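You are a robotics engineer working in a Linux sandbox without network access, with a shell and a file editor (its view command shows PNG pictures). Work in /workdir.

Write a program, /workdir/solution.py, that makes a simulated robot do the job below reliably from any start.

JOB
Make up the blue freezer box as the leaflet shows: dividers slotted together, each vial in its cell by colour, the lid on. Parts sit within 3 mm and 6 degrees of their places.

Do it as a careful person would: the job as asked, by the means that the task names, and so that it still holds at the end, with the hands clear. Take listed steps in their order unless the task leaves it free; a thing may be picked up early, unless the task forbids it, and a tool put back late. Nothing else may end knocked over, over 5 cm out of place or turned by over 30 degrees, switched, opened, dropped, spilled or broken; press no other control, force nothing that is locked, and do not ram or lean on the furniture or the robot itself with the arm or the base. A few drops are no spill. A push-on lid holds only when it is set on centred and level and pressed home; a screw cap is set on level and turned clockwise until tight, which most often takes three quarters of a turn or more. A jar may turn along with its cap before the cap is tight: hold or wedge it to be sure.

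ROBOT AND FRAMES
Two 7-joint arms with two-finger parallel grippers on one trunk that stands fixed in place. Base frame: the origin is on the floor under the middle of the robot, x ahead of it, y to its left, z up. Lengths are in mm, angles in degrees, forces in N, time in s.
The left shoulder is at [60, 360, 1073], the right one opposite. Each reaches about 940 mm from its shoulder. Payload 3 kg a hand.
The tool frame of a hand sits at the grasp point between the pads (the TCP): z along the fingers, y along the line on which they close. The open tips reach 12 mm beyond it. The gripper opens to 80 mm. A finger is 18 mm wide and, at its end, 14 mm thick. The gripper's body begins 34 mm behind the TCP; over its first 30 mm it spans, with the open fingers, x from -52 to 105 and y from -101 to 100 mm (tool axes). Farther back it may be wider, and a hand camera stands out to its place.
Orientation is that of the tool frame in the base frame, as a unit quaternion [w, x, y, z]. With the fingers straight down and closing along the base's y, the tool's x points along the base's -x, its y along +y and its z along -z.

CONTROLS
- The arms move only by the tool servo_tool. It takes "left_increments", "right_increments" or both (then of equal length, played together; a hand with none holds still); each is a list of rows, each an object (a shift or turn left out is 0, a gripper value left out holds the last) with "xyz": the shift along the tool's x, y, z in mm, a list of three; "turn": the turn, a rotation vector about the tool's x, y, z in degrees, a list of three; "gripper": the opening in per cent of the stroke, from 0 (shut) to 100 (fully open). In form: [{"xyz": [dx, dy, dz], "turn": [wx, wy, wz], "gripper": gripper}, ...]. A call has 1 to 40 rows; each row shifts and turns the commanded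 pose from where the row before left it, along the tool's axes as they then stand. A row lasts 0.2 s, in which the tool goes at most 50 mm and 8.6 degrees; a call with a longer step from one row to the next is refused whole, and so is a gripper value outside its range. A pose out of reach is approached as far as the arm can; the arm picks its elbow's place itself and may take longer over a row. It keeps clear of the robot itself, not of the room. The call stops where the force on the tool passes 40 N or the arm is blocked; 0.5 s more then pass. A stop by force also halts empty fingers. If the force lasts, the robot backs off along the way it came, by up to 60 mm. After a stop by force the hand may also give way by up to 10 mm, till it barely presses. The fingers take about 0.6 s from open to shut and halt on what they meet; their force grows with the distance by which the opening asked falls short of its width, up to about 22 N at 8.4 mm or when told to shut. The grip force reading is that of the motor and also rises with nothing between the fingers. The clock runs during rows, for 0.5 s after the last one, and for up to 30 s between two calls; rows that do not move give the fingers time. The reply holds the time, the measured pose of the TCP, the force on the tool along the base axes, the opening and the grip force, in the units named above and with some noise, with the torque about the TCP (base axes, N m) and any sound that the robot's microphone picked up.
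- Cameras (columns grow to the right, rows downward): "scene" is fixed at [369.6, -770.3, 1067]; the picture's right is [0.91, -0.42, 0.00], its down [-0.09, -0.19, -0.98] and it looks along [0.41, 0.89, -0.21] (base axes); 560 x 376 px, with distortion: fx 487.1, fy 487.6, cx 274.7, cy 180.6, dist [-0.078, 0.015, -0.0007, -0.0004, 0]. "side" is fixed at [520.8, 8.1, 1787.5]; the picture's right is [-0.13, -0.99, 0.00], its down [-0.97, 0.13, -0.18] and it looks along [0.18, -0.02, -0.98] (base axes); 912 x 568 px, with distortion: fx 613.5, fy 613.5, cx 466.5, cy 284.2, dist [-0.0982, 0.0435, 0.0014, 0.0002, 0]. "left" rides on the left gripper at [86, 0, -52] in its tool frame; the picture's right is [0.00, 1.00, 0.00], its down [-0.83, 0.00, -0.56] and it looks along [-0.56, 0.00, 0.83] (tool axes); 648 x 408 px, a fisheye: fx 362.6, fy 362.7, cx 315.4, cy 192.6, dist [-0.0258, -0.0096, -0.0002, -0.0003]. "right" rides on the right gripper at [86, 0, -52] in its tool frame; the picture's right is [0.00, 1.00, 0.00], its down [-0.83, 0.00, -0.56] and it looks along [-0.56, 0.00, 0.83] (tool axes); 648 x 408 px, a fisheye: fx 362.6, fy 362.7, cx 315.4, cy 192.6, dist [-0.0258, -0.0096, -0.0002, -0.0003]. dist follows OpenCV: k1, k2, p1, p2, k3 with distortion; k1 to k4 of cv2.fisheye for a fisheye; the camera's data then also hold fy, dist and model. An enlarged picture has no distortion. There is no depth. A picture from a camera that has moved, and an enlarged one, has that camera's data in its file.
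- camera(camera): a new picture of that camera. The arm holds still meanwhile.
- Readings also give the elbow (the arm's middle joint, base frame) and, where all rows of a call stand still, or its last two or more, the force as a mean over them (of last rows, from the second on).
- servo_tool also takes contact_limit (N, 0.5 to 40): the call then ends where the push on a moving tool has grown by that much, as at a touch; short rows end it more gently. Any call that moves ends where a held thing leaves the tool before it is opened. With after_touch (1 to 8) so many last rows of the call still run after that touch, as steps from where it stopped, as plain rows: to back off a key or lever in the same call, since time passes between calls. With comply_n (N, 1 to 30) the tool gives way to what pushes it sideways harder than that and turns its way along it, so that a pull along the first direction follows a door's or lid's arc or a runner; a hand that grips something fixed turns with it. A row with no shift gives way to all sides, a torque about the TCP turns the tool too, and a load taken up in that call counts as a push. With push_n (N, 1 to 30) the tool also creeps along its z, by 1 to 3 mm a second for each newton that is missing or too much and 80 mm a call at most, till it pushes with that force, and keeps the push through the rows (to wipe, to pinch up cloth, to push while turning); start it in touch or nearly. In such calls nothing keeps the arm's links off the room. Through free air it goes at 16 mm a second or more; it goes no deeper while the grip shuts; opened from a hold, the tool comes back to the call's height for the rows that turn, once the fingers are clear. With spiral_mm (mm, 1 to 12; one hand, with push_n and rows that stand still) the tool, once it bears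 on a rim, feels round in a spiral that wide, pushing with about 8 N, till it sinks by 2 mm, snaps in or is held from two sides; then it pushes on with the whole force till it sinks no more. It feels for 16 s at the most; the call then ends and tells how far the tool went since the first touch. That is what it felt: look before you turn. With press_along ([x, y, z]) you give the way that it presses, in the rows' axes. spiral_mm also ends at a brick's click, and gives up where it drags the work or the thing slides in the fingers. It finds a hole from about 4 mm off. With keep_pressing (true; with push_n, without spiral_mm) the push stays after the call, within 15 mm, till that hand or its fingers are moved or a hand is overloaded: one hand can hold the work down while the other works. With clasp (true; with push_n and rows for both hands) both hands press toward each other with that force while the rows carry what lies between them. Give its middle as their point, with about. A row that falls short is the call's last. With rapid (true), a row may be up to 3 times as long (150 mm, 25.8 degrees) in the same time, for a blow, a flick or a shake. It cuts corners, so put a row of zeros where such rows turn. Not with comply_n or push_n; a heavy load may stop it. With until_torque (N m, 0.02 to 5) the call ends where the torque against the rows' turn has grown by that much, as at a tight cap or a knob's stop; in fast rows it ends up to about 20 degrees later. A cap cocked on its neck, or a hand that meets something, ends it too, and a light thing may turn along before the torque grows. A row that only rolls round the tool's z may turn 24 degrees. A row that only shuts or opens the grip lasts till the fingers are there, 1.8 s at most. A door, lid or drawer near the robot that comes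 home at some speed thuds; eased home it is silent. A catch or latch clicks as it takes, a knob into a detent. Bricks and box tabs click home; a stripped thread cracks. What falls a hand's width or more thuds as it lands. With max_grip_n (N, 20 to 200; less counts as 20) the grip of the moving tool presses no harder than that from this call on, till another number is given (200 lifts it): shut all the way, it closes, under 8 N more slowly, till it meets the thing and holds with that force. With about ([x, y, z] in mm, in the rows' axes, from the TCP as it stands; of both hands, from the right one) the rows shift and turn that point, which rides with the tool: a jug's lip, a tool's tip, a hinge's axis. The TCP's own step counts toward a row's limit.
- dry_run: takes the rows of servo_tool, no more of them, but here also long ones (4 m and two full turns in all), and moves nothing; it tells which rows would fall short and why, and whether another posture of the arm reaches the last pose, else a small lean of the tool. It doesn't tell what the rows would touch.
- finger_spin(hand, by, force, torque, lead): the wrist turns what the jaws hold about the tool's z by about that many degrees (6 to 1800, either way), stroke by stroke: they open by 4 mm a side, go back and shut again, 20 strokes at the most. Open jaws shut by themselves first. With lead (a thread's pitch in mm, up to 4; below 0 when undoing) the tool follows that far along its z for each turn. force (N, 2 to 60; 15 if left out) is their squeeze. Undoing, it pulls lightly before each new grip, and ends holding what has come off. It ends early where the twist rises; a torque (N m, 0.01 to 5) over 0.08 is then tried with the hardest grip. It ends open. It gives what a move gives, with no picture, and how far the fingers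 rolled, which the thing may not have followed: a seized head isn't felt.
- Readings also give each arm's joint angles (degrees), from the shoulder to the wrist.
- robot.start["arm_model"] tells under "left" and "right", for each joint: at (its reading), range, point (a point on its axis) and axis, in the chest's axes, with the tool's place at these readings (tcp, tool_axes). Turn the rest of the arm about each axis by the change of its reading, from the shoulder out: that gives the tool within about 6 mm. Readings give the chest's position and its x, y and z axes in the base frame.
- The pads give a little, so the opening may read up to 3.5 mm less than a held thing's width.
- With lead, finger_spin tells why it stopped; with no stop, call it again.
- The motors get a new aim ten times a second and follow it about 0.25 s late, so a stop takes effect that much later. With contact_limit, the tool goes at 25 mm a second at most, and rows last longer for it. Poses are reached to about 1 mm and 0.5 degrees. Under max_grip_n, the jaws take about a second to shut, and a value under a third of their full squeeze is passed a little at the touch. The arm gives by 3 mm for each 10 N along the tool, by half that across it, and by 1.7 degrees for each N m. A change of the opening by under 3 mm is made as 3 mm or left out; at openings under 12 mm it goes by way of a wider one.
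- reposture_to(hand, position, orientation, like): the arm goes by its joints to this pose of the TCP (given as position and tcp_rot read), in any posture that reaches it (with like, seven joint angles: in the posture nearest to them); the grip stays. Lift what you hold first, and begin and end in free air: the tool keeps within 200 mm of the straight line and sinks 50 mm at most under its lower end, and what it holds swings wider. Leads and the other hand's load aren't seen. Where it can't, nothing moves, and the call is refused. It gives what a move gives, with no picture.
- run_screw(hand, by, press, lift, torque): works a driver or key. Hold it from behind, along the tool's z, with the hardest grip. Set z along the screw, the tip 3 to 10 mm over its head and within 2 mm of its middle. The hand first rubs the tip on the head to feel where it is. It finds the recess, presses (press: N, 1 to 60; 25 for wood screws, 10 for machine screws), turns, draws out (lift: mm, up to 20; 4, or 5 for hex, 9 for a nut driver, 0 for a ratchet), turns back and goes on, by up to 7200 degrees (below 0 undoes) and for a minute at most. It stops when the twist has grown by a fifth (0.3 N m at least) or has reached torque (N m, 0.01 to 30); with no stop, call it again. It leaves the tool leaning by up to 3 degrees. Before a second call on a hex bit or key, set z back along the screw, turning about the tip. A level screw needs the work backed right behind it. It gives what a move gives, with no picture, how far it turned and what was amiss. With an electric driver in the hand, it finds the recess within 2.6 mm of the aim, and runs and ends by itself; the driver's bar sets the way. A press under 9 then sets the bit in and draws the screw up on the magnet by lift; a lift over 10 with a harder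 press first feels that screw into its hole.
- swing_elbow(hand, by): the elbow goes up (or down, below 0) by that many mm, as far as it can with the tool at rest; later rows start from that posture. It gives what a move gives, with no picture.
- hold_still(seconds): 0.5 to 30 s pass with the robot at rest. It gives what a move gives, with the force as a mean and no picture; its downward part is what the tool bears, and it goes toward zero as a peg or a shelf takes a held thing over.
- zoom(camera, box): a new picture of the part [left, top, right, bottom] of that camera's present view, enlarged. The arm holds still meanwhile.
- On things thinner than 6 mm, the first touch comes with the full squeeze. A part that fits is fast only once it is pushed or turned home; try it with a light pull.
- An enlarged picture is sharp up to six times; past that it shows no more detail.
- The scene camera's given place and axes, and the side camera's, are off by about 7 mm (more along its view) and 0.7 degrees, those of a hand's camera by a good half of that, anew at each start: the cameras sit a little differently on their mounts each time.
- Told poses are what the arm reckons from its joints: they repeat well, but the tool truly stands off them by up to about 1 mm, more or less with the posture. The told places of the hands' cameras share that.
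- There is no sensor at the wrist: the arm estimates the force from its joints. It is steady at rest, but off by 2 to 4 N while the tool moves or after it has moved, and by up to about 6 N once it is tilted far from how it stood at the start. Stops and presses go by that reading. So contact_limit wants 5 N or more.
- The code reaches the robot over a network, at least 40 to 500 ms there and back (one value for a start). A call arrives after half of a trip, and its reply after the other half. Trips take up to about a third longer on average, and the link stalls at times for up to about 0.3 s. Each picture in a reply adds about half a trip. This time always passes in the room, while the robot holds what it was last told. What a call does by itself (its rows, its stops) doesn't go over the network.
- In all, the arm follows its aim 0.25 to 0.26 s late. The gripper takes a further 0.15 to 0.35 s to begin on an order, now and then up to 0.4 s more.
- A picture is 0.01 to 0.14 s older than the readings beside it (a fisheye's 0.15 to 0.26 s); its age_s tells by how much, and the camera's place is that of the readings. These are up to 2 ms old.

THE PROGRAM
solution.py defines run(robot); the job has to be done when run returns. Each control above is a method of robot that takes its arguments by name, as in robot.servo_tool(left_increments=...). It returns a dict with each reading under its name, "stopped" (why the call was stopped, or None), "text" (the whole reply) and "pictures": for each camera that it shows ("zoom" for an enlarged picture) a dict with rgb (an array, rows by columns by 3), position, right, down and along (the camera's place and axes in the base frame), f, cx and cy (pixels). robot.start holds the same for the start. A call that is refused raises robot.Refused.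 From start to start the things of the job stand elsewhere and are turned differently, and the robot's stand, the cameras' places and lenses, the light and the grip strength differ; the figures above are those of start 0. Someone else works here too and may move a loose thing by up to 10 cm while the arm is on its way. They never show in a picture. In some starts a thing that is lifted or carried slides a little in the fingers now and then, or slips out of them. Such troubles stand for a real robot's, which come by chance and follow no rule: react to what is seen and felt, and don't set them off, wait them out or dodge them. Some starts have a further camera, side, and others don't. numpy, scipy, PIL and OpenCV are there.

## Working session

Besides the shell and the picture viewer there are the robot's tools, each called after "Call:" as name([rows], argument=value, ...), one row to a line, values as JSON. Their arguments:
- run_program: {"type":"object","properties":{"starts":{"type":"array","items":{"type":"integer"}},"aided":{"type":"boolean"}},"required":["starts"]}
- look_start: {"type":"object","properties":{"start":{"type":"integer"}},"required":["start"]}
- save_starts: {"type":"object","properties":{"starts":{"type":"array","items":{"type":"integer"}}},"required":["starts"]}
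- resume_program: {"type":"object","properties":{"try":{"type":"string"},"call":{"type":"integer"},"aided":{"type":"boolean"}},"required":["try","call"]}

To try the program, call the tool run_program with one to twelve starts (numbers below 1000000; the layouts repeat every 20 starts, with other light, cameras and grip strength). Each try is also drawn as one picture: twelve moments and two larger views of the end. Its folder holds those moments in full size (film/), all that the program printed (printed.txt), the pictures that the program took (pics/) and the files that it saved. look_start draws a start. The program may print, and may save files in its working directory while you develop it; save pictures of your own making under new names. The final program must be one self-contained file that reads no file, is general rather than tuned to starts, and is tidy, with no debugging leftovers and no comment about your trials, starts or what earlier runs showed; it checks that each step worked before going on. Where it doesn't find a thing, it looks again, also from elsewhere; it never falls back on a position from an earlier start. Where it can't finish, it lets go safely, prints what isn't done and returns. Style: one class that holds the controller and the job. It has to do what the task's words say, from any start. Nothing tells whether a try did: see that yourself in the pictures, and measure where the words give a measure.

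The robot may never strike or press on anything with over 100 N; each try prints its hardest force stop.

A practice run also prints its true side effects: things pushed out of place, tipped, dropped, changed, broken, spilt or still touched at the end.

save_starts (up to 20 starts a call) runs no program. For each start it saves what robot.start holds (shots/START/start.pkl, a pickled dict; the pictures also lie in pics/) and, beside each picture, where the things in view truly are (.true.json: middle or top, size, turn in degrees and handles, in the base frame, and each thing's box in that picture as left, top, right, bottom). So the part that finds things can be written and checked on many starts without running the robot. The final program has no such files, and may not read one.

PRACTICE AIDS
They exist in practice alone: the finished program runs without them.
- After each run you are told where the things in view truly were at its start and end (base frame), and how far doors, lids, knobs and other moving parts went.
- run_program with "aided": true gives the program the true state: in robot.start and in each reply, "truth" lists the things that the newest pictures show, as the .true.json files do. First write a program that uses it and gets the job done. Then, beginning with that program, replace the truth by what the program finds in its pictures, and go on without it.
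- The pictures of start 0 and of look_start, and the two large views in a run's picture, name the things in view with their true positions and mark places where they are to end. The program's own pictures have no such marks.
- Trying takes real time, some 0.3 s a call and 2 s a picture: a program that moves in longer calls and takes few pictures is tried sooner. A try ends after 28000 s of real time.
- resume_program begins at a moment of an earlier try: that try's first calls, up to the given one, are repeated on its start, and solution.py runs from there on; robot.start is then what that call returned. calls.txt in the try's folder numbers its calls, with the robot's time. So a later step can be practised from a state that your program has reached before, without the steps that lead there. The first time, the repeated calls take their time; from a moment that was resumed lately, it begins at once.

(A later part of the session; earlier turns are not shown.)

```bash
cd /workdir; sed -n 1,500p src/b_job.py
```

```text
# ---------------------------------------------------------------- the job

SEATS = (
    [thing("long divider", frame((0, y, 0))) for y in (PITCH / 2, -PITCH / 2)]
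    + [thing("short divider", frame((x, 0, 0), (0, 0, 90)))
       for x in PITCH * np.array([0.5, -0.5, 1.5, -1.5])]
    + [thing("vial", frame((PITCH * x, PITCH * y, 0)), PATTERN[x, y])
       for x, y in sorted(PATTERN, key=lambda cell: -cell[1])]
    + [thing("lid", frame((0, 0, BOX_SHOULDER)), "blue")])

# For each kind of part: the tool's height over the bench while it is carried, the height over its
# seat at which it is first lined up, the heights at which it enters something narrow, how far it
# may slide the last bit by itself, and how well it must show in a picture.
HANDLING = {
    "long divider": SimpleNamespace(carry=140, hover=54, entries=(30,), drop=18, shows=0.5),
    "short divider": SimpleNamespace(carry=140, hover=64, entries=(40, 30), drop=18, shows=0.5),
    "vial": SimpleNamespace(carry=170, hover=82, entries=(40,), drop=6, shows=0.4),
    "lid": SimpleNamespace(carry=180, hover=66, entries=(14,), drop=0, shows=0.35),
}
TRAVEL_HEIGHT = 190.0
FULL_STRETCH = 714.0
MARGIN = 1.5
TIGHT_MARGIN = -1.0
STEPS_PER_SEAT = 16
STANCES = [frame(turn=turn) for turn in Rotation.random(800, 0).as_rotvec(degrees=True)]


class FreezerBoxJob:
    def __init__(self, robot):
        self.robot = robot
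        self.readings = robot.start
        chest = np.eye(4)
        chest[:3, :3] = np.array(robot.start["chest axes"]).T
        chest[:3, 3] = robot.start["chest position"]
        self.arms = {hand: make_arm(robot.start["arm_model"][hand], chest) for hand in HANDS}
        self.lenses = {hand: make_view(robot.start["pictures"][hand]) for hand in HANDS}
        self.mounts = {hand: np.eye(4) for hand in HANDS}
        self.offsets = {hand: np.zeros(3) for hand in HANDS}
        self.aims = {hand: self.tool(hand) for hand in HANDS}
        self.loads = {}
        self.at_rest = True
        self.berth = 35.0
        self.margin = MARGIN
        self.bench = min(self.tool(hand)[2, 3] for hand in HANDS) - 315
        self.box = None
        self.things = []
        self.doubts = []

    # ------------------------------------------------------------ what is known

    def tool(self, hand):
        w, x, y, z = self.readings[f"{hand}_tcp_rot"]
        return frame(self.readings[f"{hand}_position"] + self.offsets[hand],
                     Rotation.from_quat([x, y, z, w]).as_rotvec(degrees=True))

    def joints(self, hand):
        return np.array(self.readings[f"{hand}_joint angles"], float)

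    def opening(self, hand):
        return float(self.readings[f"{hand}_grip_width"])

    def shoulder(self, hand):
        return moved(self.arms[hand].chest, self.arms[hand].points[0])

    def heading_to(self, hand, point):
        way = point - self.shoulder(hand)
        return math.degrees(math.atan2(way[1], way[0]))

    def obstacles(self, *apart):
        """The things that stand about, without what the hands carry."""
        return without(self.things, *apart, *(load.part for load in self.loads.values()))

    def of_kind(self, *kinds):
        return [item for item in self.things if item.kind in kinds]

    def sits(self, part, seat):
        off = inv(self.box.pose @ seat.pose) @ part.pose
        return (name_of(part) == name_of(seat) and lean_of(off) < 5.5
                and norm(moved(off, part.shape.middle) - part.shape.middle) < 3
                and (part.kind == "vial" or abs(off[1, 0]) < 0.07))

    def seated(self):
        return [part for part in self.obstacles() if any(self.sits(part, seat) for seat in SEATS)]

    def loose(self, seat):
        return [part for part in self.obstacles(*self.seated()) if name_of(part) == name_of(seat)]

    def is_filled(self, seat):
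        return any(self.sits(part, seat) for part in self.obstacles() if part.kind == seat.kind)

    def open_seats(self):
        return [seat for seat in SEATS if not self.is_filled(seat)]

    def is_missing(self, kind):
        return len(self.of_kind(kind)) < sum(seat.kind == kind for seat in SEATS)

    def forget(self, part):
        self.things = without(self.things, part)
        self.doubt(middle_of(part))

    def doubt(self, point):
        """Notes a place on the bench that has to be looked at before the work goes on."""
        if all(norm((point - place)[:2]) > 40 for place in self.doubts):
            self.doubts.append(np.r_[point[:2], self.bench + 25])

    def shift_box(self, pose):
        for part in self.seated():
            part.pose = level(pose) @ inv(self.box.pose) @ part.pose
        self.box.pose = level(pose)

    # ------------------------------------------------------------ motion

    def command(self, control, **arguments):
        """Makes one call that gives readings, and tells why it stopped, if it did."""
        self.readings = getattr(self.robot, control)(**arguments)
        self.at_rest = control == "hold_still"
        stopped = self.readings["stopped"]
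        if stopped and self.loads:
            self.readings = self.robot.hold_still(seconds=0.7)
        elif "meet the other arm" in self.readings["text"]:
            self.berth = min(self.berth + 15, 95)
        for hand, load in list(self.loads.items()):
            load.part.pose = self.tool(hand) @ inv(load.grasp)
            if self.opening(hand) < load.least:
                del self.loads[hand]
                self.aims[hand] = self.tool(hand)
                if not self.loads:
                    self.forget(load.part)
                    raise RuntimeError(f"the {name_of(load.part)} slipped from the fingers")
        return stopped

    def miss(self, hand, goal):
        return norm(self.tool(hand)[:3, 3] - goal[:3, 3])

    def follow(self, hand, path, **limits):
        """Takes the tool through the poses, one in each row, and tells why it stopped short."""
        for first in range(0, len(path), 40):
            poses = [self.aims[hand]] + path[first:first + 40]
            rows = [{"xyz": step[:3, 3].tolist(), "turn": turn_of(step).tolist()}
                    for step in (inv(a) @ b for a, b in zip(poses, poses[1:]))]
            stopped = self.command("servo_tool", **{f"{hand}_increments": rows}, **limits)
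            if stopped or self.miss(hand, poses[-1]) > 4:
                self.aims[hand] = self.tool(hand)
                return stopped
            self.aims[hand] = poses[-1]
        return None

    def servo(self, hand, goal, step, **limits):
        """Moves the tool straight toward the goal, in rows of that many mm."""
        way = inv(self.aims[hand]) @ goal
        count = 1 + int(max(norm(way[:3, 3]) / step, norm(turn_of(way)) / 6))
        return self.follow(hand, [self.aims[hand] @ share_of(way, (row + 1) / count)
                                  for row in range(count)], **limits)

    def move(self, hand, goal, step=20.0):
        """Moves the tool straight to the goal through free air."""
        for _ in range(2):
            if norm(goal - self.aims[hand]) > 0.01 and self.servo(hand, goal, step):
                raise RuntimeError(f"the {hand} hand was stopped on its way")
        if self.miss(hand, goal) > 4:
            raise RuntimeError(f"the {hand} hand fell short")

    def glide(self, hand, goal, joints):
        """Takes the hand gently along the way that evenly turning joints give."""
        arm, start = self.arms[hand], self.joints(hand)
        error = inv(forward(arm, start)[0]) @ self.aims[hand]

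        def path(count):
            return [forward(arm, start + share * (joints - start))[0] @ share_of(error, 1 - share)
                    for share in np.linspace(0, 1, count + 1)]

        rough = path(10)
        pace = max(max(norm(step[:3, 3]) / 20, norm(turn_of(step)) / 6)
                   for step in (inv(a) @ b for a, b in zip(rough, rough[1:])))
        if self.follow(hand, path(1 + int(10 * pace))[1:-1] + [goal]):
            raise RuntimeError(f"the {hand} hand was stopped on its way")
        self.move(hand, goal)

    def take_posture(self, hand, goal, joints):
        if hand in self.loads:
            return self.glide(hand, goal, joints)
        x, y, z, w = Rotation.from_matrix(goal[:3, :3]).as_quat().tolist()
        try:
            stopped = self.command("reposture_to", hand=hand, orientation=[w, x, y, z],
                                   position=(goal[:3, 3] - self.offsets[hand]).tolist(),
                                   like=joints.tolist())
        except self.robot.Refused:
            return self.glide(hand, goal, joints)
        self.aims[hand] = self.tool(hand) if stopped else goal
        if stopped:
            raise RuntimeError(f"the {hand} hand was stopped on its way")

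    def set_fingers(self, hand, opening):
        row = {"gripper": float(np.clip(100 * opening / STROKE, 0, 100))}
        self.command("servo_tool", **{f"{hand}_increments": [row, {}]})

    def clear_fingers(self, hand):
        """Opens an empty hand wide, out of its camera's way."""
        if self.opening(hand) < STROKE - 5:
            self.rise(hand)
            self.set_fingers(hand, STROKE)

    def overhead(self, hand, pose):
        load = self.loads.get(hand)
        height = HANDLING[load.part.kind].carry if load else TRAVEL_HEIGHT
        return raised(pose, max(0.0, self.bench + height - pose[2, 3]))

    def rise(self, hand):
        above = self.overhead(hand, self.aims[hand])
        if self.miss(hand, above) > 20:
            self.move(hand, above, step=20 if hand in self.loads else 35)

    def rest_pose(self, hand):
        x, y, _ = self.shoulder(hand)
        return frame((x + 370, 1.15 * y, self.bench + 330)) @ FINGERS_DOWN

    def balls(self, hand, joints):
        centres, radii = arm_balls(self.arms[hand], joints)
        if hand in self.loads:
            load = self.loads[hand]
            part = forward(self.arms[hand], joints)[0] @ inv(load.grasp)
            centres = np.vstack([centres, moved(part, load.part.shape.corners)])
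            radii = np.r_[radii, np.full(8, 5.0)]
        return centres, radii

    def room_on_way(self, hand, postures):
        """The least room to the things and to the other arm while the joints turn evenly."""
        other = self.balls(OTHER[hand], self.joints(OTHER[hand]))
        to_things, to_arm = 20.0, 25.0
        for start, end in zip([self.joints(hand)] + postures, postures):
            for joints in np.linspace(start, end, 4 + int(np.abs(end - start).max() / 6))[1:]:
                balls = self.balls(hand, joints)
                to_arm = min(to_arm, gap_between(balls, other))
                to_things = min(to_things, clearance(balls[0], self.obstacles(), self.bench,
                                                     balls[1], enough=20))
        return to_things, to_arm

    def swing(self, hand, goal, make_way=True):
        """Takes the hand by its joints to a pose in free air, round what is in the way."""
        here, best = self.aims[hand], None
        for route in ([goal], [raised(here, 50), raised(goal, 50), goal],
                      [raised(here, 110), raised(goal, 110), goal], [self.rest_pose(hand), goal]):
            postures = [inverse(self.arms[hand], pose) for pose in route]
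            if all(joints is not None for joints in postures):
                room = self.room_on_way(hand, postures)
                if best is None or room[0] > best.room[0]:
                    best = SimpleNamespace(room=room, legs=list(zip(route, postures)))
                if room[0] >= 20:
                    break
        if best is None or best.room[0] < 5:
            raise RuntimeError(f"the {hand} hand has no free way")
        if best.room[1] < 25 and make_way:
            self.park(OTHER[hand], make_way=False)
        for pose, joints in best.legs:
            self.take_posture(hand, pose, joints)

    def travel(self, hand, goal):
        """Goes up, over and down to the goal."""
        self.rise(hand)
        self.swing(hand, self.overhead(hand, goal))
        self.move(hand, goal)

    def make_room(self, hand, tools):
        """Parks the other arm if it is in the way of these poses."""
        other = self.balls(OTHER[hand], self.joints(OTHER[hand]))
        postures = [inverse(self.arms[hand], tool) for tool in tools]
        if any(joints is not None and gap_between(self.balls(hand, joints), other) < 20
               for joints in postures):
            self.park(OTHER[hand])

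    def park(self, hand, make_way=True):
        if norm(self.aims[hand] - self.rest_pose(hand)) > 5:
            self.rise(hand)
            self.swing(hand, self.rest_pose(hand), make_way)

    # ------------------------------------------------------------ looking

    def look(self, hand, centre=None, radius=None):
        """A picture from the hand's camera: all of it, or enlarged round a point."""
        if not self.at_rest:
            self.command("hold_still", seconds=0.5)
        camera = self.tool(hand) @ CAMERA
        if radius is None:
            picture = self.robot.camera(camera=hand)["pictures"][hand]
        else:
            lens = self.lenses[hand]
            lens.pose = camera @ self.mounts[hand]
            half = max(40.0, lens.focal[0] * math.atan(radius / norm(centre - camera[:3, 3])))
            half = np.minimum(half, lens.size / 2 - 1)
            middle = project(lens, centre).clip(half, lens.size - 1 - half)
            window = np.r_[middle - half, middle + half].astype(int).tolist()
            picture = self.robot.zoom(camera=hand, box=window)["pictures"]["zoom"]
        view = make_view(picture)
        view.camera, view.told = camera, frame(self.offsets[hand]) @ view.told
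        view.pose = remounted(view, self.mounts[hand])
        view.hands = [(self.tool(side), hand_solids(self.opening(side))) for side in HANDS]
        return view

    def look_at_part(self, hand, part):
        return self.look(hand, middle_of(part), 30 + norm(part.shape.corners[0]))

    def free_posture(self, hand, tool):
        """Joint angles for a pose in free air, or None."""
        if stretch(self.arms[hand], tool) > FULL_STRETCH - 8:
            return None
        joints = inverse(self.arms[hand], tool)
        if joints is not None:
            centres, radii = arm_balls(self.arms[hand], joints)
            if clearance(centres, self.obstacles(), self.bench, radii, enough=30) >= 25:
                return joints
        return None

    def vantages(self, hand, target, distance, slants, turn, count, rolls=(0,)):
        """Poses from which the hand sees the target from sides as different as may be."""
        headings = self.heading_to(hand, target) + np.linspace(-turn, turn, 9)
        options = [tool for tool in (aiming(target, distance, *angles)
                                     for angles in itertools.product(headings, slants, rolls))
                   if tool[2, 3] > self.bench + TRAVEL_HEIGHT - 20
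                   and self.free_posture(hand, tool) is not None]
        chosen = options[:1]
        while len(chosen) < min(count, len(options)):
            chosen.append(max(options, key=lambda tool: min(
                norm((tool - other)[:3, :3] * [[1], [1], [2]]) for other in chosen)))
        return sorted(chosen, key=lambda tool: inverse(self.arms[hand], tool)[6])

    def look_round(self, target, distance=330, radius=None):
        """Pictures of a place from several sides, by the nearer free hand."""
        hand = min(HANDS, key=lambda side: (side in self.loads, norm(target - self.shoulder(side))))
        self.clear_fingers(hand)
        views = []
        for tool in self.vantages(hand, target, distance, (15, 28, 42), 70, 4):
            self.travel(hand, tool)
            views.append(self.look(hand, target, radius))
        return views

    def overview(self, target, slant):
        """A wide picture of a place from each hand."""
        for hand, side in zip(HANDS, (1, -1)):
            self.clear_fingers(hand)
            self.travel(hand, aiming(target + (0, 90 * side, 0), 540, -20 * side, slant))
        return [self.look(hand) for hand in HANDS]

    # ------------------------------------------------------------ finding things

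    def best_fit(self, views, kind, guesses, spread, least, colour=None):
        """The best fit from these guesses, or None if none shows well enough."""
        others = [item for item in self.things if item.kind != kind or kind in PARTS]
        items = [thing(kind, pose, colour) for pose in guesses]
        return max((item for item in items if fit(views, item, others, spread) > least),
                   key=lambda item: item.share, default=None)

    def shows(self, views, part, spread):
        """Fits a part to the views anew, and tells whether it is there."""
        if part.kind == "vial":
            spread = np.r_[spread[:5], 0.01]
        return (fit(views, part, self.things, spread) > HANDLING[part.kind].shows
                and (part.colour is None or tinted(views, part, without(self.things, part))))

    def covered(self, views, item):
        point, others = middle_of(item)[None], without(self.things, item)
        return sum(inside(view, project(view, point))[0] and not hidden(view, point, others)[0]
                   and norm(point - view.pose[:3, 3]) < 450 for view in views) >= 2

    def is_printed(self, point):
        """Whether a point lies on the leaflet or behind it."""
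        places = [moved(inv(leaflet.pose), point) for leaflet in self.of_kind("leaflet")]
        return any(abs(x) < 230 and z < (14 if point[2] > self.bench + 25 else 3)
                   for x, _, z in places)

    def find_box(self, views):
        guesses = [frame(spot.point - (0, 0, 20), (0, 0, long_way(spot) % 180 - 180))
                   for spot in distinct(spots(views, "blue", (5000, 18000), 16))
                   if abs(spot.point[2] - self.bench) < 200 and not self.is_printed(spot.point)]
        return self.best_fit(views, "box", guesses, (20, 20, 20, 0.5, 0.5, 12), 0.3)

    def sight_box(self, hand):
        """Views of the box from all round, each with the box's pose as it shows there."""
        sightings, centre = [], middle_of(self.box)
        for tool in self.vantages(hand, centre, 270, (8, 30, 52), 100, 6, (-25, 25)):
            self.travel(hand, tool)
            view, seen = self.look(hand, centre, 92), thing("box", self.box.pose)
            fit([view], seen, [], (22, 22, 16, 1.5, 1.5, 5))
            if fit([view], seen, [], (3, 3, 3, 1.5, 1.5, 1)) > 0.65:
                sightings.append((view, seen.pose))
        if len(sightings) < 3:
            raise RuntimeError(f"the {hand} camera does not show the box well")
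        return sightings

    def calibrate(self):
        """Finds how the cameras truly sit on the hands, from pictures of the box."""
        self.box.pose, self.mounts, offsets = calibration(
            {hand: self.sight_box(hand) for hand in HANDS}, self.box.pose)
        self.bench = self.box.pose[2, 3] - BOX_FLOOR
        for hand in HANDS:
            self.offsets[hand] += offsets[hand]
            self.aims[hand] = frame(offsets[hand]) @ self.aims[hand]

    def find_leaflet(self, views):
        standing = frame((*self.box.pose[:2, 3] + (225, 0), self.bench + 134), (0, 0, -90))
        guesses = face_guesses(views, (210, 148.5), whiteness, standing @ frame(turn=(61, 0, 0)),
                               (130, 300, 0, 50, 0, 0), 6)
        return self.best_fit(views, "leaflet", guesses, (15, 8, 15, 3, 3, 2), 0.5)

    def find_board(self, views, kind, place):
        start = frame((*place[:2], self.bench + BOARD_TOP), (0, 0, -90))
        guesses = face_guesses(views, SHAPES[kind].solids[0, 1, :2], warmth, start,
                               (160, 170, 0, 70, 0, 0), 3)
        return self.best_fit(views, kind, [raised(pose, -BOARD_TOP) for pose in guesses],
                             (12, 12, 0.3, 0.1, 0.1, 6), 0.45)

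    def find_layout(self):
        """Finds the box and the leaflet, looking from elsewhere while one is missing."""
        ahead = (self.shoulder("left") + self.shoulder("right"))[:2] / 2 + (640, 30)
        for shift in np.array([(0, 0), (100, 0), (0, 150), (0, -180), (-100, 0)]):
            self.box = self.find_box(self.overview(np.r_[ahead + shift, self.bench], 38))
            if self.box:
                self.things, self.bench = [self.box], self.box.pose[2, 3] - BOX_FLOOR
                views = self.overview(self.box.pose[:3, 3] + np.r_[(130, 0) - shift / 3, 40], 45)
                leaflet = self.find_leaflet(views)
                if leaflet:
                    self.things.append(leaflet)
                    return views
        raise LookupError("the box and the leaflet are not both to be seen")

    def survey_board(self, kind, side):
        """Finds a board on that side of the box, and takes stock of the parts there."""
        for x, y in ((-30, 235), (-30, 400), (-140, 235), (60, 235)):
            place = self.box.pose[:3, 3] + (x, side * y, 10)
            views = self.look_round(place)
            board = self.find_board(views, kind, place)
            if board:
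                self.things.append(board)
                return self.take_stock(views, place)
        raise LookupError(f"the {kind} is not to be seen")

    def survey(self):
        """Finds the things, calibrates both cameras on the box and takes stock of the parts."""
        views = self.find_layout()
        self.calibrate()
        for hand, view in zip(HANDS, views):
            view.pose = remounted(view, self.mounts[hand])
        fit(views, self.of_kind("leaflet")[0], self.things, (10, 8, 10, 3, 3, 2))
        self.survey_board("divider board", 1)
        self.survey_board("vial board", -1)

    def has_room(self, part):
        """Whether a part would be over the bench, and mostly outside of the known things."""
        points = moved(part.pose, surface_points(part.shape.solids * (1, 0, 1), 8))
        return points[:, 2].min() > self.bench - 5 and all(
            (distances(points, other) < (4 if other.kind in PARTS else -3)).mean() < 0.4
            for other in self.things)

    def holders(self, kind):
        """The poses of this kind of divider in those holders that are vacant."""
        return [pose for board in self.of_kind("divider board") for name, x, y in HOLDERS
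                if name == kind
                and self.has_room(thing(kind, pose := board.pose @ frame((x, y, BOARD_TOP))))]

    def find_held_dividers(self, views):
        """Finds the dividers that stand in the board's holders."""
        new = [thing(kind, pose) for kind in DIVIDERS for pose in self.holders(kind)]
        new = [item for item in new if self.covered(views, item)]
        self.things += new
        for divider in new:
            share = fit(views, divider, self.things, (3, 2.5, 0.5, 3, 0.5, 1.5))
            if share < (0.45 if gleam(views, divider) > 1.5 else 0.65):
                self.things = without(self.things, divider)

    def find_stray_divider(self, views, kind, place):
        """Finds a divider that has left its holder, however it stands, leans or lies."""
        half = SHAPES[kind].solids[0, 1, 0], DIVIDER_HEIGHT / 2
        faces = [face for roll, sway in ((0, 70), (90, 20)) for face in face_guesses(
            views, half, brightness, frame((*place[:2], self.bench + 30), (roll, 0, 0)),
            (130, 130, 30, 90, 35, sway), 8)]
        guesses = [face @ frame(turn=(flip, 0, 0)) @ frame((0, 0, -half[1]))
                   for face in faces for flip in (90, -90)]
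        homes = self.holders(kind) + [self.box.pose @ s.pose for s in SEATS if s.kind == kind]
        guesses += [pose @ frame((x, 0, z)) for x in (-10, 0, 10) for z in (2, 12)
                    for pose in homes if norm((pose[:3, 3] - place)[:2]) < 130]
        best, least = None, 0.74
        for item in (thing(kind, pose) for pose in guesses):
            if self.has_room(item) and self.covered(views, item):
                fit(views, item, self.things, (5, 4, 5, 10, 5, 5))
                seen = sum(len(visible_edges(view, item, self.things)) for view in views)
                rank = item.share + 0.03 * seen / len(item.shape.edges)
                if rank > least and self.has_room(item):
                    best, least = item, rank
        self.things += [best] if best else []

    def fit_vial(self, views, cap):
        """The vial that a cap belongs to, whether it stands, leans or lies; or None."""
        middle = middle_of(cap)
        leaning = [frame(middle, (0, 0, heading)) @ frame(turn=(0, lean, 0))
                   @ frame(-cap.shape.middle)
                   for lean in (90, 60, 30) for heading in range(0, 360, 30)]
        guesses = [pose for pose in [cap.pose] + leaning if pose[2, 3] > self.bench - 10]
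        standing = guesses[:1] if middle[2] - self.bench > 45 else []
        return (self.best_fit(views, "vial", standing, (3, 3, 3, 4, 4, 0.01), 0.55, cap.colour)
```

```bash
cd /workdir; sed -n 500,990p src/b_job.py; cat src/z_dev.py; cat dev/inject.py
```

```text
        return (self.best_fit(views, "vial", standing, (3, 3, 3, 4, 4, 0.01), 0.55, cap.colour)
                or self.best_fit(views, "vial", guesses, (3, 3, 3, 18, 18, 0.01),
                                 HANDLING["vial"].shows, cap.colour))

    def find_vials(self, views):
        caps = [thing("vial", frame(spot.point - SHAPES["vial"].middle), colour)
                for colour in sorted(set(PATTERN.values()))
                for spot in distinct(spots(views, colour, (90, 520), 4))
                if 0 < spot.point[2] - self.bench < 115 and not self.is_printed(spot.point)
                and all(norm(spot.point - middle_of(vial)) > 12 for vial in self.of_kind("vial"))]
        caps = [cap for cap in caps if self.covered(views, cap)]
        known, found = self.things, []
        for cap in sorted(caps, key=lambda item: -item.pose[2, 3]):
            caps = without(caps, cap)
            self.things = known + found + caps
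            found += filter(None, [self.fit_vial(views, cap)])
        self.things = known
        for vial in sorted(found, key=lambda item: -item.share):
            if all(distances(middle_of(vial)[None], other) > 0 for other in self.of_kind("vial")):
                self.things.append(vial)

    def find_lid(self, views):
        guesses = [frame(spot.point - SHAPES["lid"].middle, (0, 0, long_way(spot)))
                   for spot in distinct(spots(views, "blue", (330, 1200), 5))
                   if 45 < spot.point[2] - self.bench < 150 and not self.is_printed(spot.point)]
        lid = self.best_fit(views, "lid", guesses, (6, 4, 4, 1, 1, 10), 0.4, "blue")
        self.things += [lid] if lid and self.covered(views, lid) else []

    def follow_box(self, views, elsewhere=()):
        """Finds the box anew, with its contents: where it was, or at a pose elsewhere."""
        seen = self.best_fit(views, "box", [self.box.pose, *elsewhere],
                             (4, 4, 0.3, 0.05, 0.05, 2.5), 0.4)
        if seen:
            self.shift_box(seen.pose)

    def take_stock(self, views, place):
        """Brings what is known of the things up to date with these views of a place."""
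        if self.covered(views, self.box):
            self.follow_box(views, [
                raised(box.pose, rise) for box in filter(None, [self.find_box(views)])
                if abs(rise := (self.box.pose - box.pose)[2, 3]) < 8])
        for board in self.of_kind("divider board", "vial board"):
            if self.covered(views, board):
                found = (self.best_fit(views, board.kind, [board.pose], (6, 6, 0.3, 0.1, 0.1, 3), 0.45)
                         or self.find_board(views, board.kind, board.pose[:3, 3]))
                board.pose = (found or board).pose
        for part in self.obstacles(*self.seated()):
            if (part.kind in PARTS and self.covered(views, part)
                    and not self.shows(views, part, (4, 4, 2, 2, 2, 3))):
                self.things = without(self.things, part)
        if any(map(self.is_missing, DIVIDERS)):
            self.find_held_dividers(views)
        for kind in filter(self.is_missing, DIVIDERS):
            self.find_stray_divider(views, kind, place)
        self.find_vials(views)
        if self.is_missing("lid"):
            self.find_lid(views)

    def inspect(self, place):
        self.take_stock(self.look_round(place), place)

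    def search(self, seat):
        """Looks round for a part: first where it belongs, then all over the bench."""
        places = [middle_of(item) for item in self.of_kind(
            "divider board" if seat.kind in DIVIDERS else "vial board", "box")]
        places += [np.r_[self.box.pose[:2, 3] + (x, y), self.bench + 25]
                   for x in (-130, 60) for y in (0, -220, 220, -440, 440)]
        for place in places:
            self.inspect(place)
            if self.loose(seat) or self.is_filled(seat):
                return
        raise LookupError(f"no {name_of(seat)} is to be seen")

    def look_at_box(self, height):
        """A close picture from each hand, shifted so that both show the box in the same place."""
        centre = moved(self.box.pose, (0, 0, height))
        views = [self.look(hand, centre, 88) for hand in HANDS]
        self.follow_box(views)
        sightings = [self.best_fit([view], "box", [self.box.pose], (1.2, 1.2, 1.2, 0.12, 0.12, 0.25),
                                   0.35) for view in views]
        if not any(seen and seen.share > 0.6 for seen in sightings):
            self.doubt(centre)
            raise RuntimeError("the box is not where it was")
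        for view, seen in zip(views, sightings):
            if seen:
                view.pose = self.box.pose @ inv(seen.pose) @ view.pose
        return views

    # ------------------------------------------------------------ planning

    def lifted(self, tool):
        return raised(tool, max(0.0, self.bench + TRAVEL_HEIGHT - tool[2, 3]))

    def strain(self, hand, tool):
        """A cost for stretching the arm, tilting the hand and turning its camera away."""
        reach = max(stretch(self.arms[hand], pose) for pose in (tool, self.lifted(tool)))
        turn = yaw_of(tool @ spin(90)) - 90 - self.heading_to(hand, tool[:3, 3])
        return (np.inf if reach > FULL_STRETCH else 0.1 * max(0.0, reach - 680)
                + (lean_of(tool @ FINGERS_DOWN) / 40) ** 2 + abs((turn + 180) % 360 - 180) / 200)

    def can_work_at(self, hand, part, tool, width):
        """Whether the hand and the arm get down to this pose from above."""
        if any(self.gap_over(part, raised(tool, lift), width, 0)[1] < self.margin - 0.5
               for lift in (12, 30, 60, 120)):
            return False
        postures = [inverse(self.arms[hand], pose) for pose in (tool, self.lifted(tool))]
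        if any(joints is None for joints in postures) or abs(postures[0] - postures[1])[6] > 90:
            return False
        return all(clearance(links_of(arm_balls(self.arms[hand], joints))[0], self.obstacles(part),
                             self.bench, LINK_RADIUS) > 5 for joints in postures)

    def gap_over(self, part, tool, width, drop):
        """How far over this pose the hand has to stay, the drop at most, and its room there.

        Fingers that open against something on both sides would wedge and lift it.
        """
        points, obstacles = hand_points(width, width + PLAY), self.obstacles(part)
        for gap in np.arange(0, drop + 1, 1.5):
            room = clearance(moved(raised(tool, gap), points), obstacles, self.bench, enough=6)
            if room >= 1.8 * MARGIN or room < gap - drop:
                break
        return gap, room

    def best_pose(self, hand, part, places, grasp, width, drop=0, limit=np.inf):
        """The cheapest pose of the tool that holds the part at one of these places.

        With it comes the gap by which the hand has to stay above it, the drop at most.
        """
        best = None
        tools = [place @ twin @ grasp for place in places for twin in twins_of(part.kind)]
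        for strain, tool in sorted(((self.strain(hand, tool), tool) for tool in tools),
                                   key=lambda pair: pair[0]):
            if strain >= limit:
                break
            gap, room = self.gap_over(part, tool, width, drop)
            cost = strain + 0.1 * gap + 0.4 * (6 - room) + 3 * max(0.0, MARGIN - room)
            if (room >= self.margin and cost < limit
                    and self.can_work_at(hand, part, raised(tool, gap), width)):
                best, limit = SimpleNamespace(tool=tool, gap=gap, cost=cost), cost
        return best

    def plan_pick(self, hand, part, start, grasp, limit=np.inf):
        if part.kind == "vial":
            start = along(start[:3, 2], start[:3, 3])
        entry = grasp.pose @ grasp.askew @ frame((0, 0, -3 * grasp.pinch))
        pick = self.best_pose(hand, part, [start], entry, grasp.width, 0, limit - grasp.cost)
        return pick and SimpleNamespace(part=part, hand=hand, grasp=grasp, tool=pick.tool,
                                        start=pick.tool @ inv(entry), cost=grasp.cost + pick.cost)

    def plan_move(self, part, start, goals, drop, limit=np.inf):
        """The cheapest hand and grasp that take the part from the start to one of the goals."""
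        best = None
        for grasp, hand in itertools.product(GRASPS[part.kind], HANDS):
            plan = self.plan_pick(hand, part, start, grasp, limit)
            put = plan and self.best_pose(hand, part, goals, grasp.pose, grasp.width, drop,
                                          limit - plan.cost)
            if put:
                best, limit = plan, plan.cost + put.cost
                best.cost, best.put = limit, put
        return best

    def free_places(self, part, stance):
        """Places on the bench in front of the box where the part, turned so, has room."""
        points = moved(stance, surface_points(part.shape.solids, 8))
        foot = np.r_[points.mean(0)[:2], points[:, 2].min()]
        shifts = [self.box.pose[:3, 3] + (x, y, -BOX_FLOOR) - foot
                  for x in (-112, -140) for y in (0, -50, 50, -100, 100, -150, 150)]
        return [frame(shift) @ stance for shift in shifts
                if clearance(points + shift, self.obstacles(part), -np.inf) >= 12]

    def stopovers(self, part, goal):
        """Free places from which the part can be taken to the goal."""
        stances = {"lid": [spin(90)], "vial": [np.eye(4)] + [
            spin(heading) @ frame(turn=(0, 90, 0)) for heading in (180, 135, 225, 90, 270)]}
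        found = []
        for stance in stances.get(part.kind, []):
            found += itertools.islice(
                (place for place in self.free_places(part, stance)
                 if self.plan_move(part, place, [goal], HANDLING[part.kind].drop)), 2)
        return found

    def plan_meeting(self, giver, part, held, width, goal):
        """How the other hand can take a held divider over: its grasp and both tools' poses."""
        taker, options = OTHER[giver], []
        for grasp in GRASPS[part.kind]:
            if not grasp.pinch and not turn_of(grasp.askew).any():
                put = self.best_pose(taker, part, [goal], grasp.pose, grasp.width,
                                     HANDLING[part.kind].drop)
                points = hand_points(grasp.width + PLAY)
                for pose in (twin @ grasp.pose for twin in twins_of(part.kind)):
                    way = [inv(held) @ pose @ frame((0, 0, -back)) for back in (0, 25, 60)]
                    room = min(outside(moved(step, points), hand_solids(width + PLAY)).min()
                               for step in way)
                    if room > 7:
                        options.append((grasp.cost + (put.cost if put else 20), pose, grasp))
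        centre = (self.shoulder("left") + self.shoulder("right")) / 2 + (440, 0, 0)
        centre[2] = self.bench + 250
        for _, pose, grasp in sorted(options, key=lambda option: option[0])[:8]:
            holds = {giver: held, taker: pose}
            for stance in sorted(STANCES, key=lambda turn: -min(
                    (turn @ holds[hand])[:3, 2] @ (0.3, -side, -1)
                    for hand, side in zip(HANDS, (1, -1))))[:12]:
                tools = {hand: frame(centre) @ stance @ holds[hand] for hand in HANDS}
                if self.can_meet(tools, taker):
                    return SimpleNamespace(tools=tools, pose=pose, grasp=grasp)
        return None

    def can_meet(self, tools, taker):
        postures = {hand: self.free_posture(hand, tools[hand]) for hand in HANDS}
        waiting = self.free_posture(taker, tools[taker] @ frame((0, 0, -150)))
        if waiting is None or any(joints is None for joints in postures.values()):
            return False
        balls = [arm_balls(self.arms[hand], postures[hand]) for hand in HANDS]
        return abs(waiting - postures[taker]).max() < 60 and all(
            gap_between(links_of(one), other) > 15 for one, other in zip(balls, balls[::-1]))

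    def plan_fetch(self, parts, goal):
        """How to pick one of the parts: for its seat, else for a stopover or the other hand."""
        best = None
        for part in parts:
            best = self.plan_move(part, part.pose, [goal], HANDLING[part.kind].drop,
                                  best.cost if best else np.inf) or best
        for part in parts:
            if best is None and part.kind not in DIVIDERS:
                best = self.plan_move(part, part.pose, self.stopovers(part, goal), 0)
            elif best is None:
                picks = filter(None, (self.plan_pick(hand, part, part.pose, grasp) for grasp, hand
                                      in itertools.product(GRASPS[part.kind], HANDS)))
                best = next((plan for plan in sorted(picks, key=lambda plan: plan.cost)[:12]
                             if self.plan_meeting(plan.hand, part, plan.grasp.pose,
                                                  plan.grasp.width, goal)), None)
        return best

    # ------------------------------------------------------------ handling parts

    def grip(self, hand, part, pose, grasp, back):
        """Brings the open fingers round the part from that direction, and shuts them on it."""
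        tool = part.pose @ pose @ grasp.askew
        self.move(hand, frame(20 * back) @ tool)
        self.servo(hand, frame(-3 * grasp.pinch * back) @ tool, step=2.5,
                   contact_limit=6 if grasp.pinch else 10)
        if (self.tool(hand) - tool)[:3, 3] @ back < 3:
            asked = grasp.width - 5 if grasp.pinch else 0
            self.set_fingers(hand, asked)
            if max(asked + 1, grasp.width - 4.5) < self.opening(hand) < grasp.width + 2.5:
                self.loads[hand] = SimpleNamespace(
                    part=part, grasp=inv(part.pose) @ self.tool(hand) if grasp.pinch else pose,
                    width=grasp.width, least=(asked + self.opening(hand)) / 2)
                return True
            self.set_fingers(hand, grasp.width + PLAY)
        self.move(hand, frame(50 * back) @ self.aims[hand], step=10)
        return False

    def pick(self, plan):
        """Looks at the part once more from just above it, grips it and lifts it."""
        hand, part, grasp = plan.hand, plan.part, plan.grasp
        part.pose = plan.start
        above = raised(plan.tool, max(45.0, self.bench + 120 - plan.tool[2, 3]))
        self.make_room(hand, [plan.tool, above])
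        self.rise(hand)
        self.set_fingers(hand, grasp.width + PLAY)
        self.travel(hand, above)
        up, closing = np.abs(part.pose[2, :3]), plan.tool[:3, 1]
        back = (0, 0, 1) - closing[2] * closing
        back /= norm(back)
        if not self.shows([self.look_at_part(hand, part)], part, np.r_[3 - 2.5 * up, 1 + 2 * up]):
            self.forget(part)
            raise RuntimeError(f"the {name_of(part)} is not where it was")
        if not self.grip(hand, part, grasp.pose, grasp, back):
< truncated lines 270-317 >
..."there is no place to put the {name_of(load.part)} down")
        self.make_room(hand, [put.tool])
        self.travel(hand, raised(put.tool, 45))
        self.servo(hand, raised(put.tool, put.gap - 1), step=3, contact_limit=7)
        self.release(hand)
        load.part.pose = put.tool @ inv(load.grasp)
        self.move(hand, raised(self.aims[hand], 40), step=8)

    def watch_from(self, hand, target, working):
        """Brings the free hand to where it sees the other one's work across its fingers."""
        side = 1 if hand == "right" else -1
        closing = yaw_of(working[0] @ spin(90))
        postures = [inverse(self.arms[OTHER[hand]], tool) for tool in working]
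        postures.append(self.joints(OTHER[hand]))
        busy = [self.balls(OTHER[hand], joints) for joints in postures if joints is not None]
        for distance, slant, heading in sorted(
                itertools.product((330, 390, 460), (63, 52), (50, 35, 65, 20, 80, 5, -10, 95)),
                key=lambda option: abs(math.cos(math.radians(side * option[2] - closing))) < 0.5):
            tool = aiming(target, distance, side * heading, slant)
            joints = self.free_posture(hand, tool)
            if joints is not None and all(gap_between(self.balls(hand, joints), other) > self.berth
                                          for other in busy):
                if self.miss(hand, tool) > 12:
                    self.clear_fingers(hand)
                    self.travel(hand, tool)
                return
        raise RuntimeError(f"the {hand} hand finds no place to watch from")

    def lower(self, hand, tool, entries, gap, limit):
        """Lowers the tool to its pose, taking out what the arm strays to the side at each entry.

        It ends the gap above that pose, or at a touch, and tells how far above the pose that is.
        """
        bias = np.zeros(3)
        heights = [entry + over for entry in entries for over in (6, 3.5, 1)] + [gap + 4, gap]
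        for height in heights:
            if self.servo(hand, frame(bias) @ raised(tool, height), step=2.5, contact_limit=limit):
                break
            bias[:2] += 0.6 * (tool - self.tool(hand))[:2, 3]
        return (self.tool(hand) - tool)[2, 3]

    def line_up(self, hand, seat, height, slack):
        """Holds the part that high over its seat, as both cameras see it."""
        load = self.loads[hand]
        for _ in range(3):
            tool = raised(self.box.pose @ seat, height) @ load.grasp
            if self.miss(hand, tool) > 10:
                if self.servo(hand, tool, step=5, contact_limit=12):
                    self.rise(hand)
                    self.doubt(middle_of(self.box))
                    raise RuntimeError(f"something is in the way of the {name_of(load.part)}")
            self.move(hand, tool)
            self.measure_load(hand, self.look_at_box(35 + height / 2), slack)
            off = inv(raised(self.box.pose @ seat, height)) @ load.part.pose
            if norm(off[:3, 3]) < 3 and norm(turn_of(off)) < 2.5:
                break

    def placing(self, hand, goal):
        load = self.loads[hand]
        return self.best_pose(hand, load.part, [goal], load.grasp, load.width,
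                              HANDLING[load.part.kind].drop)

    def set_in(self, hand, put):
        """Lines the part up over its seat by sight, lowers it in, lets go and looks at it."""
        load = self.loads[hand]
        part, handling = load.part, HANDLING[load.part.kind]
        seat = inv(self.box.pose) @ put.tool @ inv(load.grasp)
        self.make_room(hand, [put.tool])
        self.travel(hand, raised(put.tool, handling.hover))
        self.watch_from(OTHER[hand], moved(self.box.pose, (0, 0, 50)),
                        [put.tool, self.lifted(put.tool)])
        self.line_up(hand, seat, handling.hover, 8)
        for limit in (10, 10, 13, 16):
            self.line_up(hand, seat, handling.entries[0] + 9, 6)
            tool = self.box.pose @ seat @ load.grasp
            gap, room = self.gap_over(part, tool, load.width, handling.drop)
            if room < -1:
                raise RuntimeError(f"the {name_of(part)} has slid too far in the fingers")
            left = self.lower(hand, tool, handling.entries, gap, limit)
            if left < max(gap + 2.5, handling.drop - 1):
                break
            self.move(hand, raised(self.aims[hand], handling.entries[0] + 9 - left), step=6)
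        else:
            self.doubt(middle_of(self.box))
            raise RuntimeError(f"the {name_of(part)} sticks above its seat")
        if part.kind == "lid":
            self.command("servo_tool", **{f"{hand}_increments": [{}] * 12}, push_n=25,
                         press_along=(-self.tool(hand)[2, :3]).tolist())
            self.aims[hand] = self.tool(hand)
        self.release(hand)
        part.pose = self.box.pose @ seat
        self.move(hand, raised(self.aims[hand], handling.hover - left), step=12)
        if not self.shows(self.look_at_box(45), part, (2, 2, 8, 3, 4, 2)):
            self.forget(part)

    # ------------------------------------------------------------ the whole job

    def fetch(self, parts, goal):
        """Picks one of the parts, by preference one that has fallen on the box."""
        fallen = [part for part in parts if distances(middle_of(part)[None], self.box) < 35]
        for margin, choice in itertools.product((MARGIN, TIGHT_MARGIN), (fallen, parts)):
            self.margin = margin
            plan = self.plan_fetch(choice, goal)
            self.margin = MARGIN
            if plan:
                return self.pick(plan)
        raise LookupError(f"no way to bring a {name_of(parts[0])} to its seat")

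    def advance(self, seat):
        """Takes the next step toward filling the seat."""
        goal = self.box.pose @ seat.pose
        if self.doubts:
            return self.inspect(self.doubts.pop())
        for hand, load in self.loads.items():
            put = self.placing(hand, goal)
            if put:
                return self.set_in(hand, put)
            meeting = (load.part.kind in DIVIDERS
                       and self.plan_meeting(hand, load.part, load.grasp, load.width, goal))
            if meeting:
                return self.hand_over(hand, meeting)
            return self.set_down(hand, self.stopovers(load.part, goal))
        if not self.loose(seat):
            return self.search(seat)
        return self.fetch(self.loose(seat), goal)

    def attempt(self, step, *arguments):
        """Takes a step, and tells whether it went without trouble."""
        try:
            step(*arguments)
        except (RuntimeError, self.robot.Refused) as trouble:
            print(f"Trying again: {trouble}.")
            return False
        return True

    def assemble(self):
        if not any(self.attempt(self.survey) for _ in range(3)):
            raise LookupError("the bench could not be surveyed")
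        steps = collections.Counter()
        while seats := self.open_seats():
            steps[id(seats[0])] += 1
            if steps[id(seats[0])] > STEPS_PER_SEAT:
                raise LookupError(f"the {name_of(seats[0])} would not go in")
            self.attempt(self.advance, seats[0])

    def withdraw(self, hand):
        """Puts down what the hand still holds, and takes it clear of the work."""
        if hand in self.loads:
            self.set_down(hand)
        self.park(hand)

    def run(self):
        try:
            self.assemble()
        except LookupError as trouble:
            print(f"Giving up: {trouble}.")
        for hand in sorted(HANDS, key=lambda side: side not in self.loads):
            if not any(self.attempt(self.withdraw, hand) for _ in range(3)):
                print(f"The {hand} hand could not be taken clear.")
        left = [name_of(seat) for seat in self.open_seats()]
        print(f"Not in place: {', '.join(left)}." if left else "The freezer box is made up.")


def run(robot):
    FreezerBoxJob(robot).run()


# ================================================================ development harness
import pickle as _pickle, time as _time, traceback as _tb, sys as _sys
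np.set_printoptions(precision=2, suppress=True, linewidth=200)
_fit = fit
_LOG = SimpleNamespace(dump=None, truth=[], calls=0, hook=None, t0=_time.time())


def fit(views, item, things, spread):
    before = item.pose
    q = _fit(views, item, things, spread)
    d = inv(before) @ item.pose
    caller = _sys._getframe(1)
    while caller.f_code.co_name in ("shows", "best_fit", "<listcomp>", "<genexpr>"):
        caller = caller.f_back
    print(f"   [{_LOG.calls}] fit {caller.f_code.co_name} {item.colour or ''} {item.kind} n={len(views)} q={q:.2f}",
          "at", item.pose[:3, 3], f"yaw {yaw_of(item.pose):.1f} lean {lean_of(item.pose):.1f}",
          "d", moved(d, item.shape.middle) - item.shape.middle, turn_of(d))
    if _LOG.hook:
        _LOG.hook(views, item, things, q, caller.f_code.co_name)
    return q


class _Recorder:
    def __init__(self, robot):
        self._robot, self.start, self.Refused = robot, robot.start, robot.Refused
        self._file = None if type(robot).__name__ == "Replay" else open("record.pkl", "wb")
        self._save("start", {}, robot.start)

    def _save(self, name, arguments, reply):
        if self._file:
            slim = dict(reply)
            slim["pictures"] = {k: {**p, "rgb": cv2.imencode(".png", p["rgb"], [16, 1])[1] if name == "start" else None}
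                                for k, p in reply.get("pictures", {}).items()}
            _pickle.dump((name, arguments, slim), self._file)
            self._file.flush()

    def __getattr__(self, name):
        def call(**arguments):
            try:
                reply = getattr(self._robot, name)(**arguments)
            except self.Refused as error:
                print(f"   [{_LOG.calls}] REFUSED {name}: {error}")
                self._save("refused", arguments, {"text": str(error)})
                raise
            _LOG.calls += 1
            if name in ("camera", "zoom") and reply.get("truth"):
                _LOG.truth = (_LOG.truth + [reply["truth"]])[-4:]
            self._save(name, arguments, reply)
            if name not in ("camera", "zoom", "hold_still"):
                hand = arguments.get("hand") or ("left" if "left_increments" in arguments else "right")
                extra = {k: v for k, v in arguments.items() if k in ("contact_limit", "push_n", "max_grip_n")}
                sound = [reply["heard"]] if reply.get("heard") else []
                print(f"   [{_LOG.calls}] t={reply.get('time')} {name[:5]} {hand}", reply[hand + "_position"], "w", reply[hand + "_grip_width"],
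                      "F", reply[hand + "_wrist_force"], extra or "", reply["stopped"] or "", *sound)
            return reply
        return call


def run(robot):
    import contextlib
    job = FreezerBoxJob(_Recorder(robot))
    _LOG.job = job
    stock = job.take_stock

    def take_stock(views, place):
        if len(job.of_kind("lid", "vial")) and (_LOG.dump or type(robot).__name__ != "Replay"):
            slim = [SimpleNamespace(**{**vars(v), "tones": None, "rgb": cv2.imencode(".png", v.rgb)[1]}) for v in views]
            truth = list({(t["name"], tuple(t["centre"])): t for ts in _LOG.truth for t in ts}.values())
            _pickle.dump(dict(views=slim, truth=truth, bench=job.bench, where=place, things=[(t.kind, t.pose, t.colour) for t in job.things]),
                         open(f"{_LOG.dump or '.'}/stock{_LOG.calls}.pkl", "wb"))
        stock(views, place)
        seen = {(t["name"], tuple(t["centre"])): t for ts in _LOG.truth for t in ts}
        for (name, centre), t in seen.items():
            kind = next((k for k in PARTS if k in name and "board" not in name), None)
            if kind:
                height = {"vial": 31, "lid": 33}.get(kind, 20)
                off = min([norm(moved(p.pose, (0, 0, height)) - centre) for p in job.of_kind(kind)] + [999])
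                if off > 3.5 and norm(np.array(centre)[:2] - place[:2]) < 200:
                    print(f"   [{_LOG.calls}] UNKNOWN {name} at {centre} tilt {t.get('tilt')} off {off:.0f}")

    job.take_stock = take_stock
    live = type(robot).__name__ != "Replay"
    with (open("log.txt", "w", buffering=1) if live else contextlib.nullcontext(_sys.stdout)) as out:
        with contextlib.redirect_stdout(out):
            try:
                _main(job)
            except Exception:
                _tb.print_exc(file=_sys.stdout)
            if live:
                _pickle.dump(dict(things=[(t.kind, t.pose, t.colour) for t in job.things], bench=job.bench), open("end.pkl", "wb"))
            print("real", round(_time.time() - _LOG.t0), "cpu", round(_time.process_time()), "sim", job.readings.get("time"))
    if live:
        lines = [l.strip() for l in open("log.txt") if not l.startswith("   [") and not l.startswith(" ")]
        print("\n".join(lines)[-400:])


def _main(job):
    job.run()


_INJECT = {"kinds": ("long divider", "short divider", "vial", "lid"), "chance": {"long divider": 0.4, "short divider": 0.3, "vial": 0.2, "lid": 0.0}}


def _main(job):
    inner = job.robot
    seed = int(job.robot.start["pictures"]["scene"]["rgb"].sum()) % 100000
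    rng = np.random.default_rng(seed)
    state = SimpleNamespace(load=None, left=None, done=set())

    class Slipping:
        start, Refused = inner.start, inner.Refused

        def __getattr__(self, name):
            def call(**arguments):
                if name == "servo_tool" and len(job.loads) == 1 and "contact_limit" not in arguments and "push_n" not in arguments:
                    (hand, load), = job.loads.items()
                    rows = arguments.get(hand + "_increments")
                    if state.load is not load:
                        state.load, state.left = load, None
                        key = id(job.open_seats()[0])
                        if key not in state.done and rng.random() < _INJECT["chance"][load.part.kind]:
                            state.left = int(rng.integers(4, 28))
                        state.done.add(key)
                    if rows and "xyz" in rows[0] and state.left is not None:
                        if state.left < len(rows):
                            k, state.left = state.left, None
                            rows = [dict(r) for r in rows[:k + 3]]
                            rows[k]["gripper"] = min(100, (load.width + 6) / 0.8)
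                            inner.servo_tool(**{hand + "_increments": rows})
                            reply = dict(inner.servo_tool(**{hand + "_increments": [{"gripper": 0}, {}]}))
                            reply["stopped"] = "injected slip"
                            print("INJECT", load.part.kind)
                            return reply
                        state.left -= len(rows)
                return getattr(inner, name)(**arguments)
            return call

    job.robot = Slipping()
    job.run()
```

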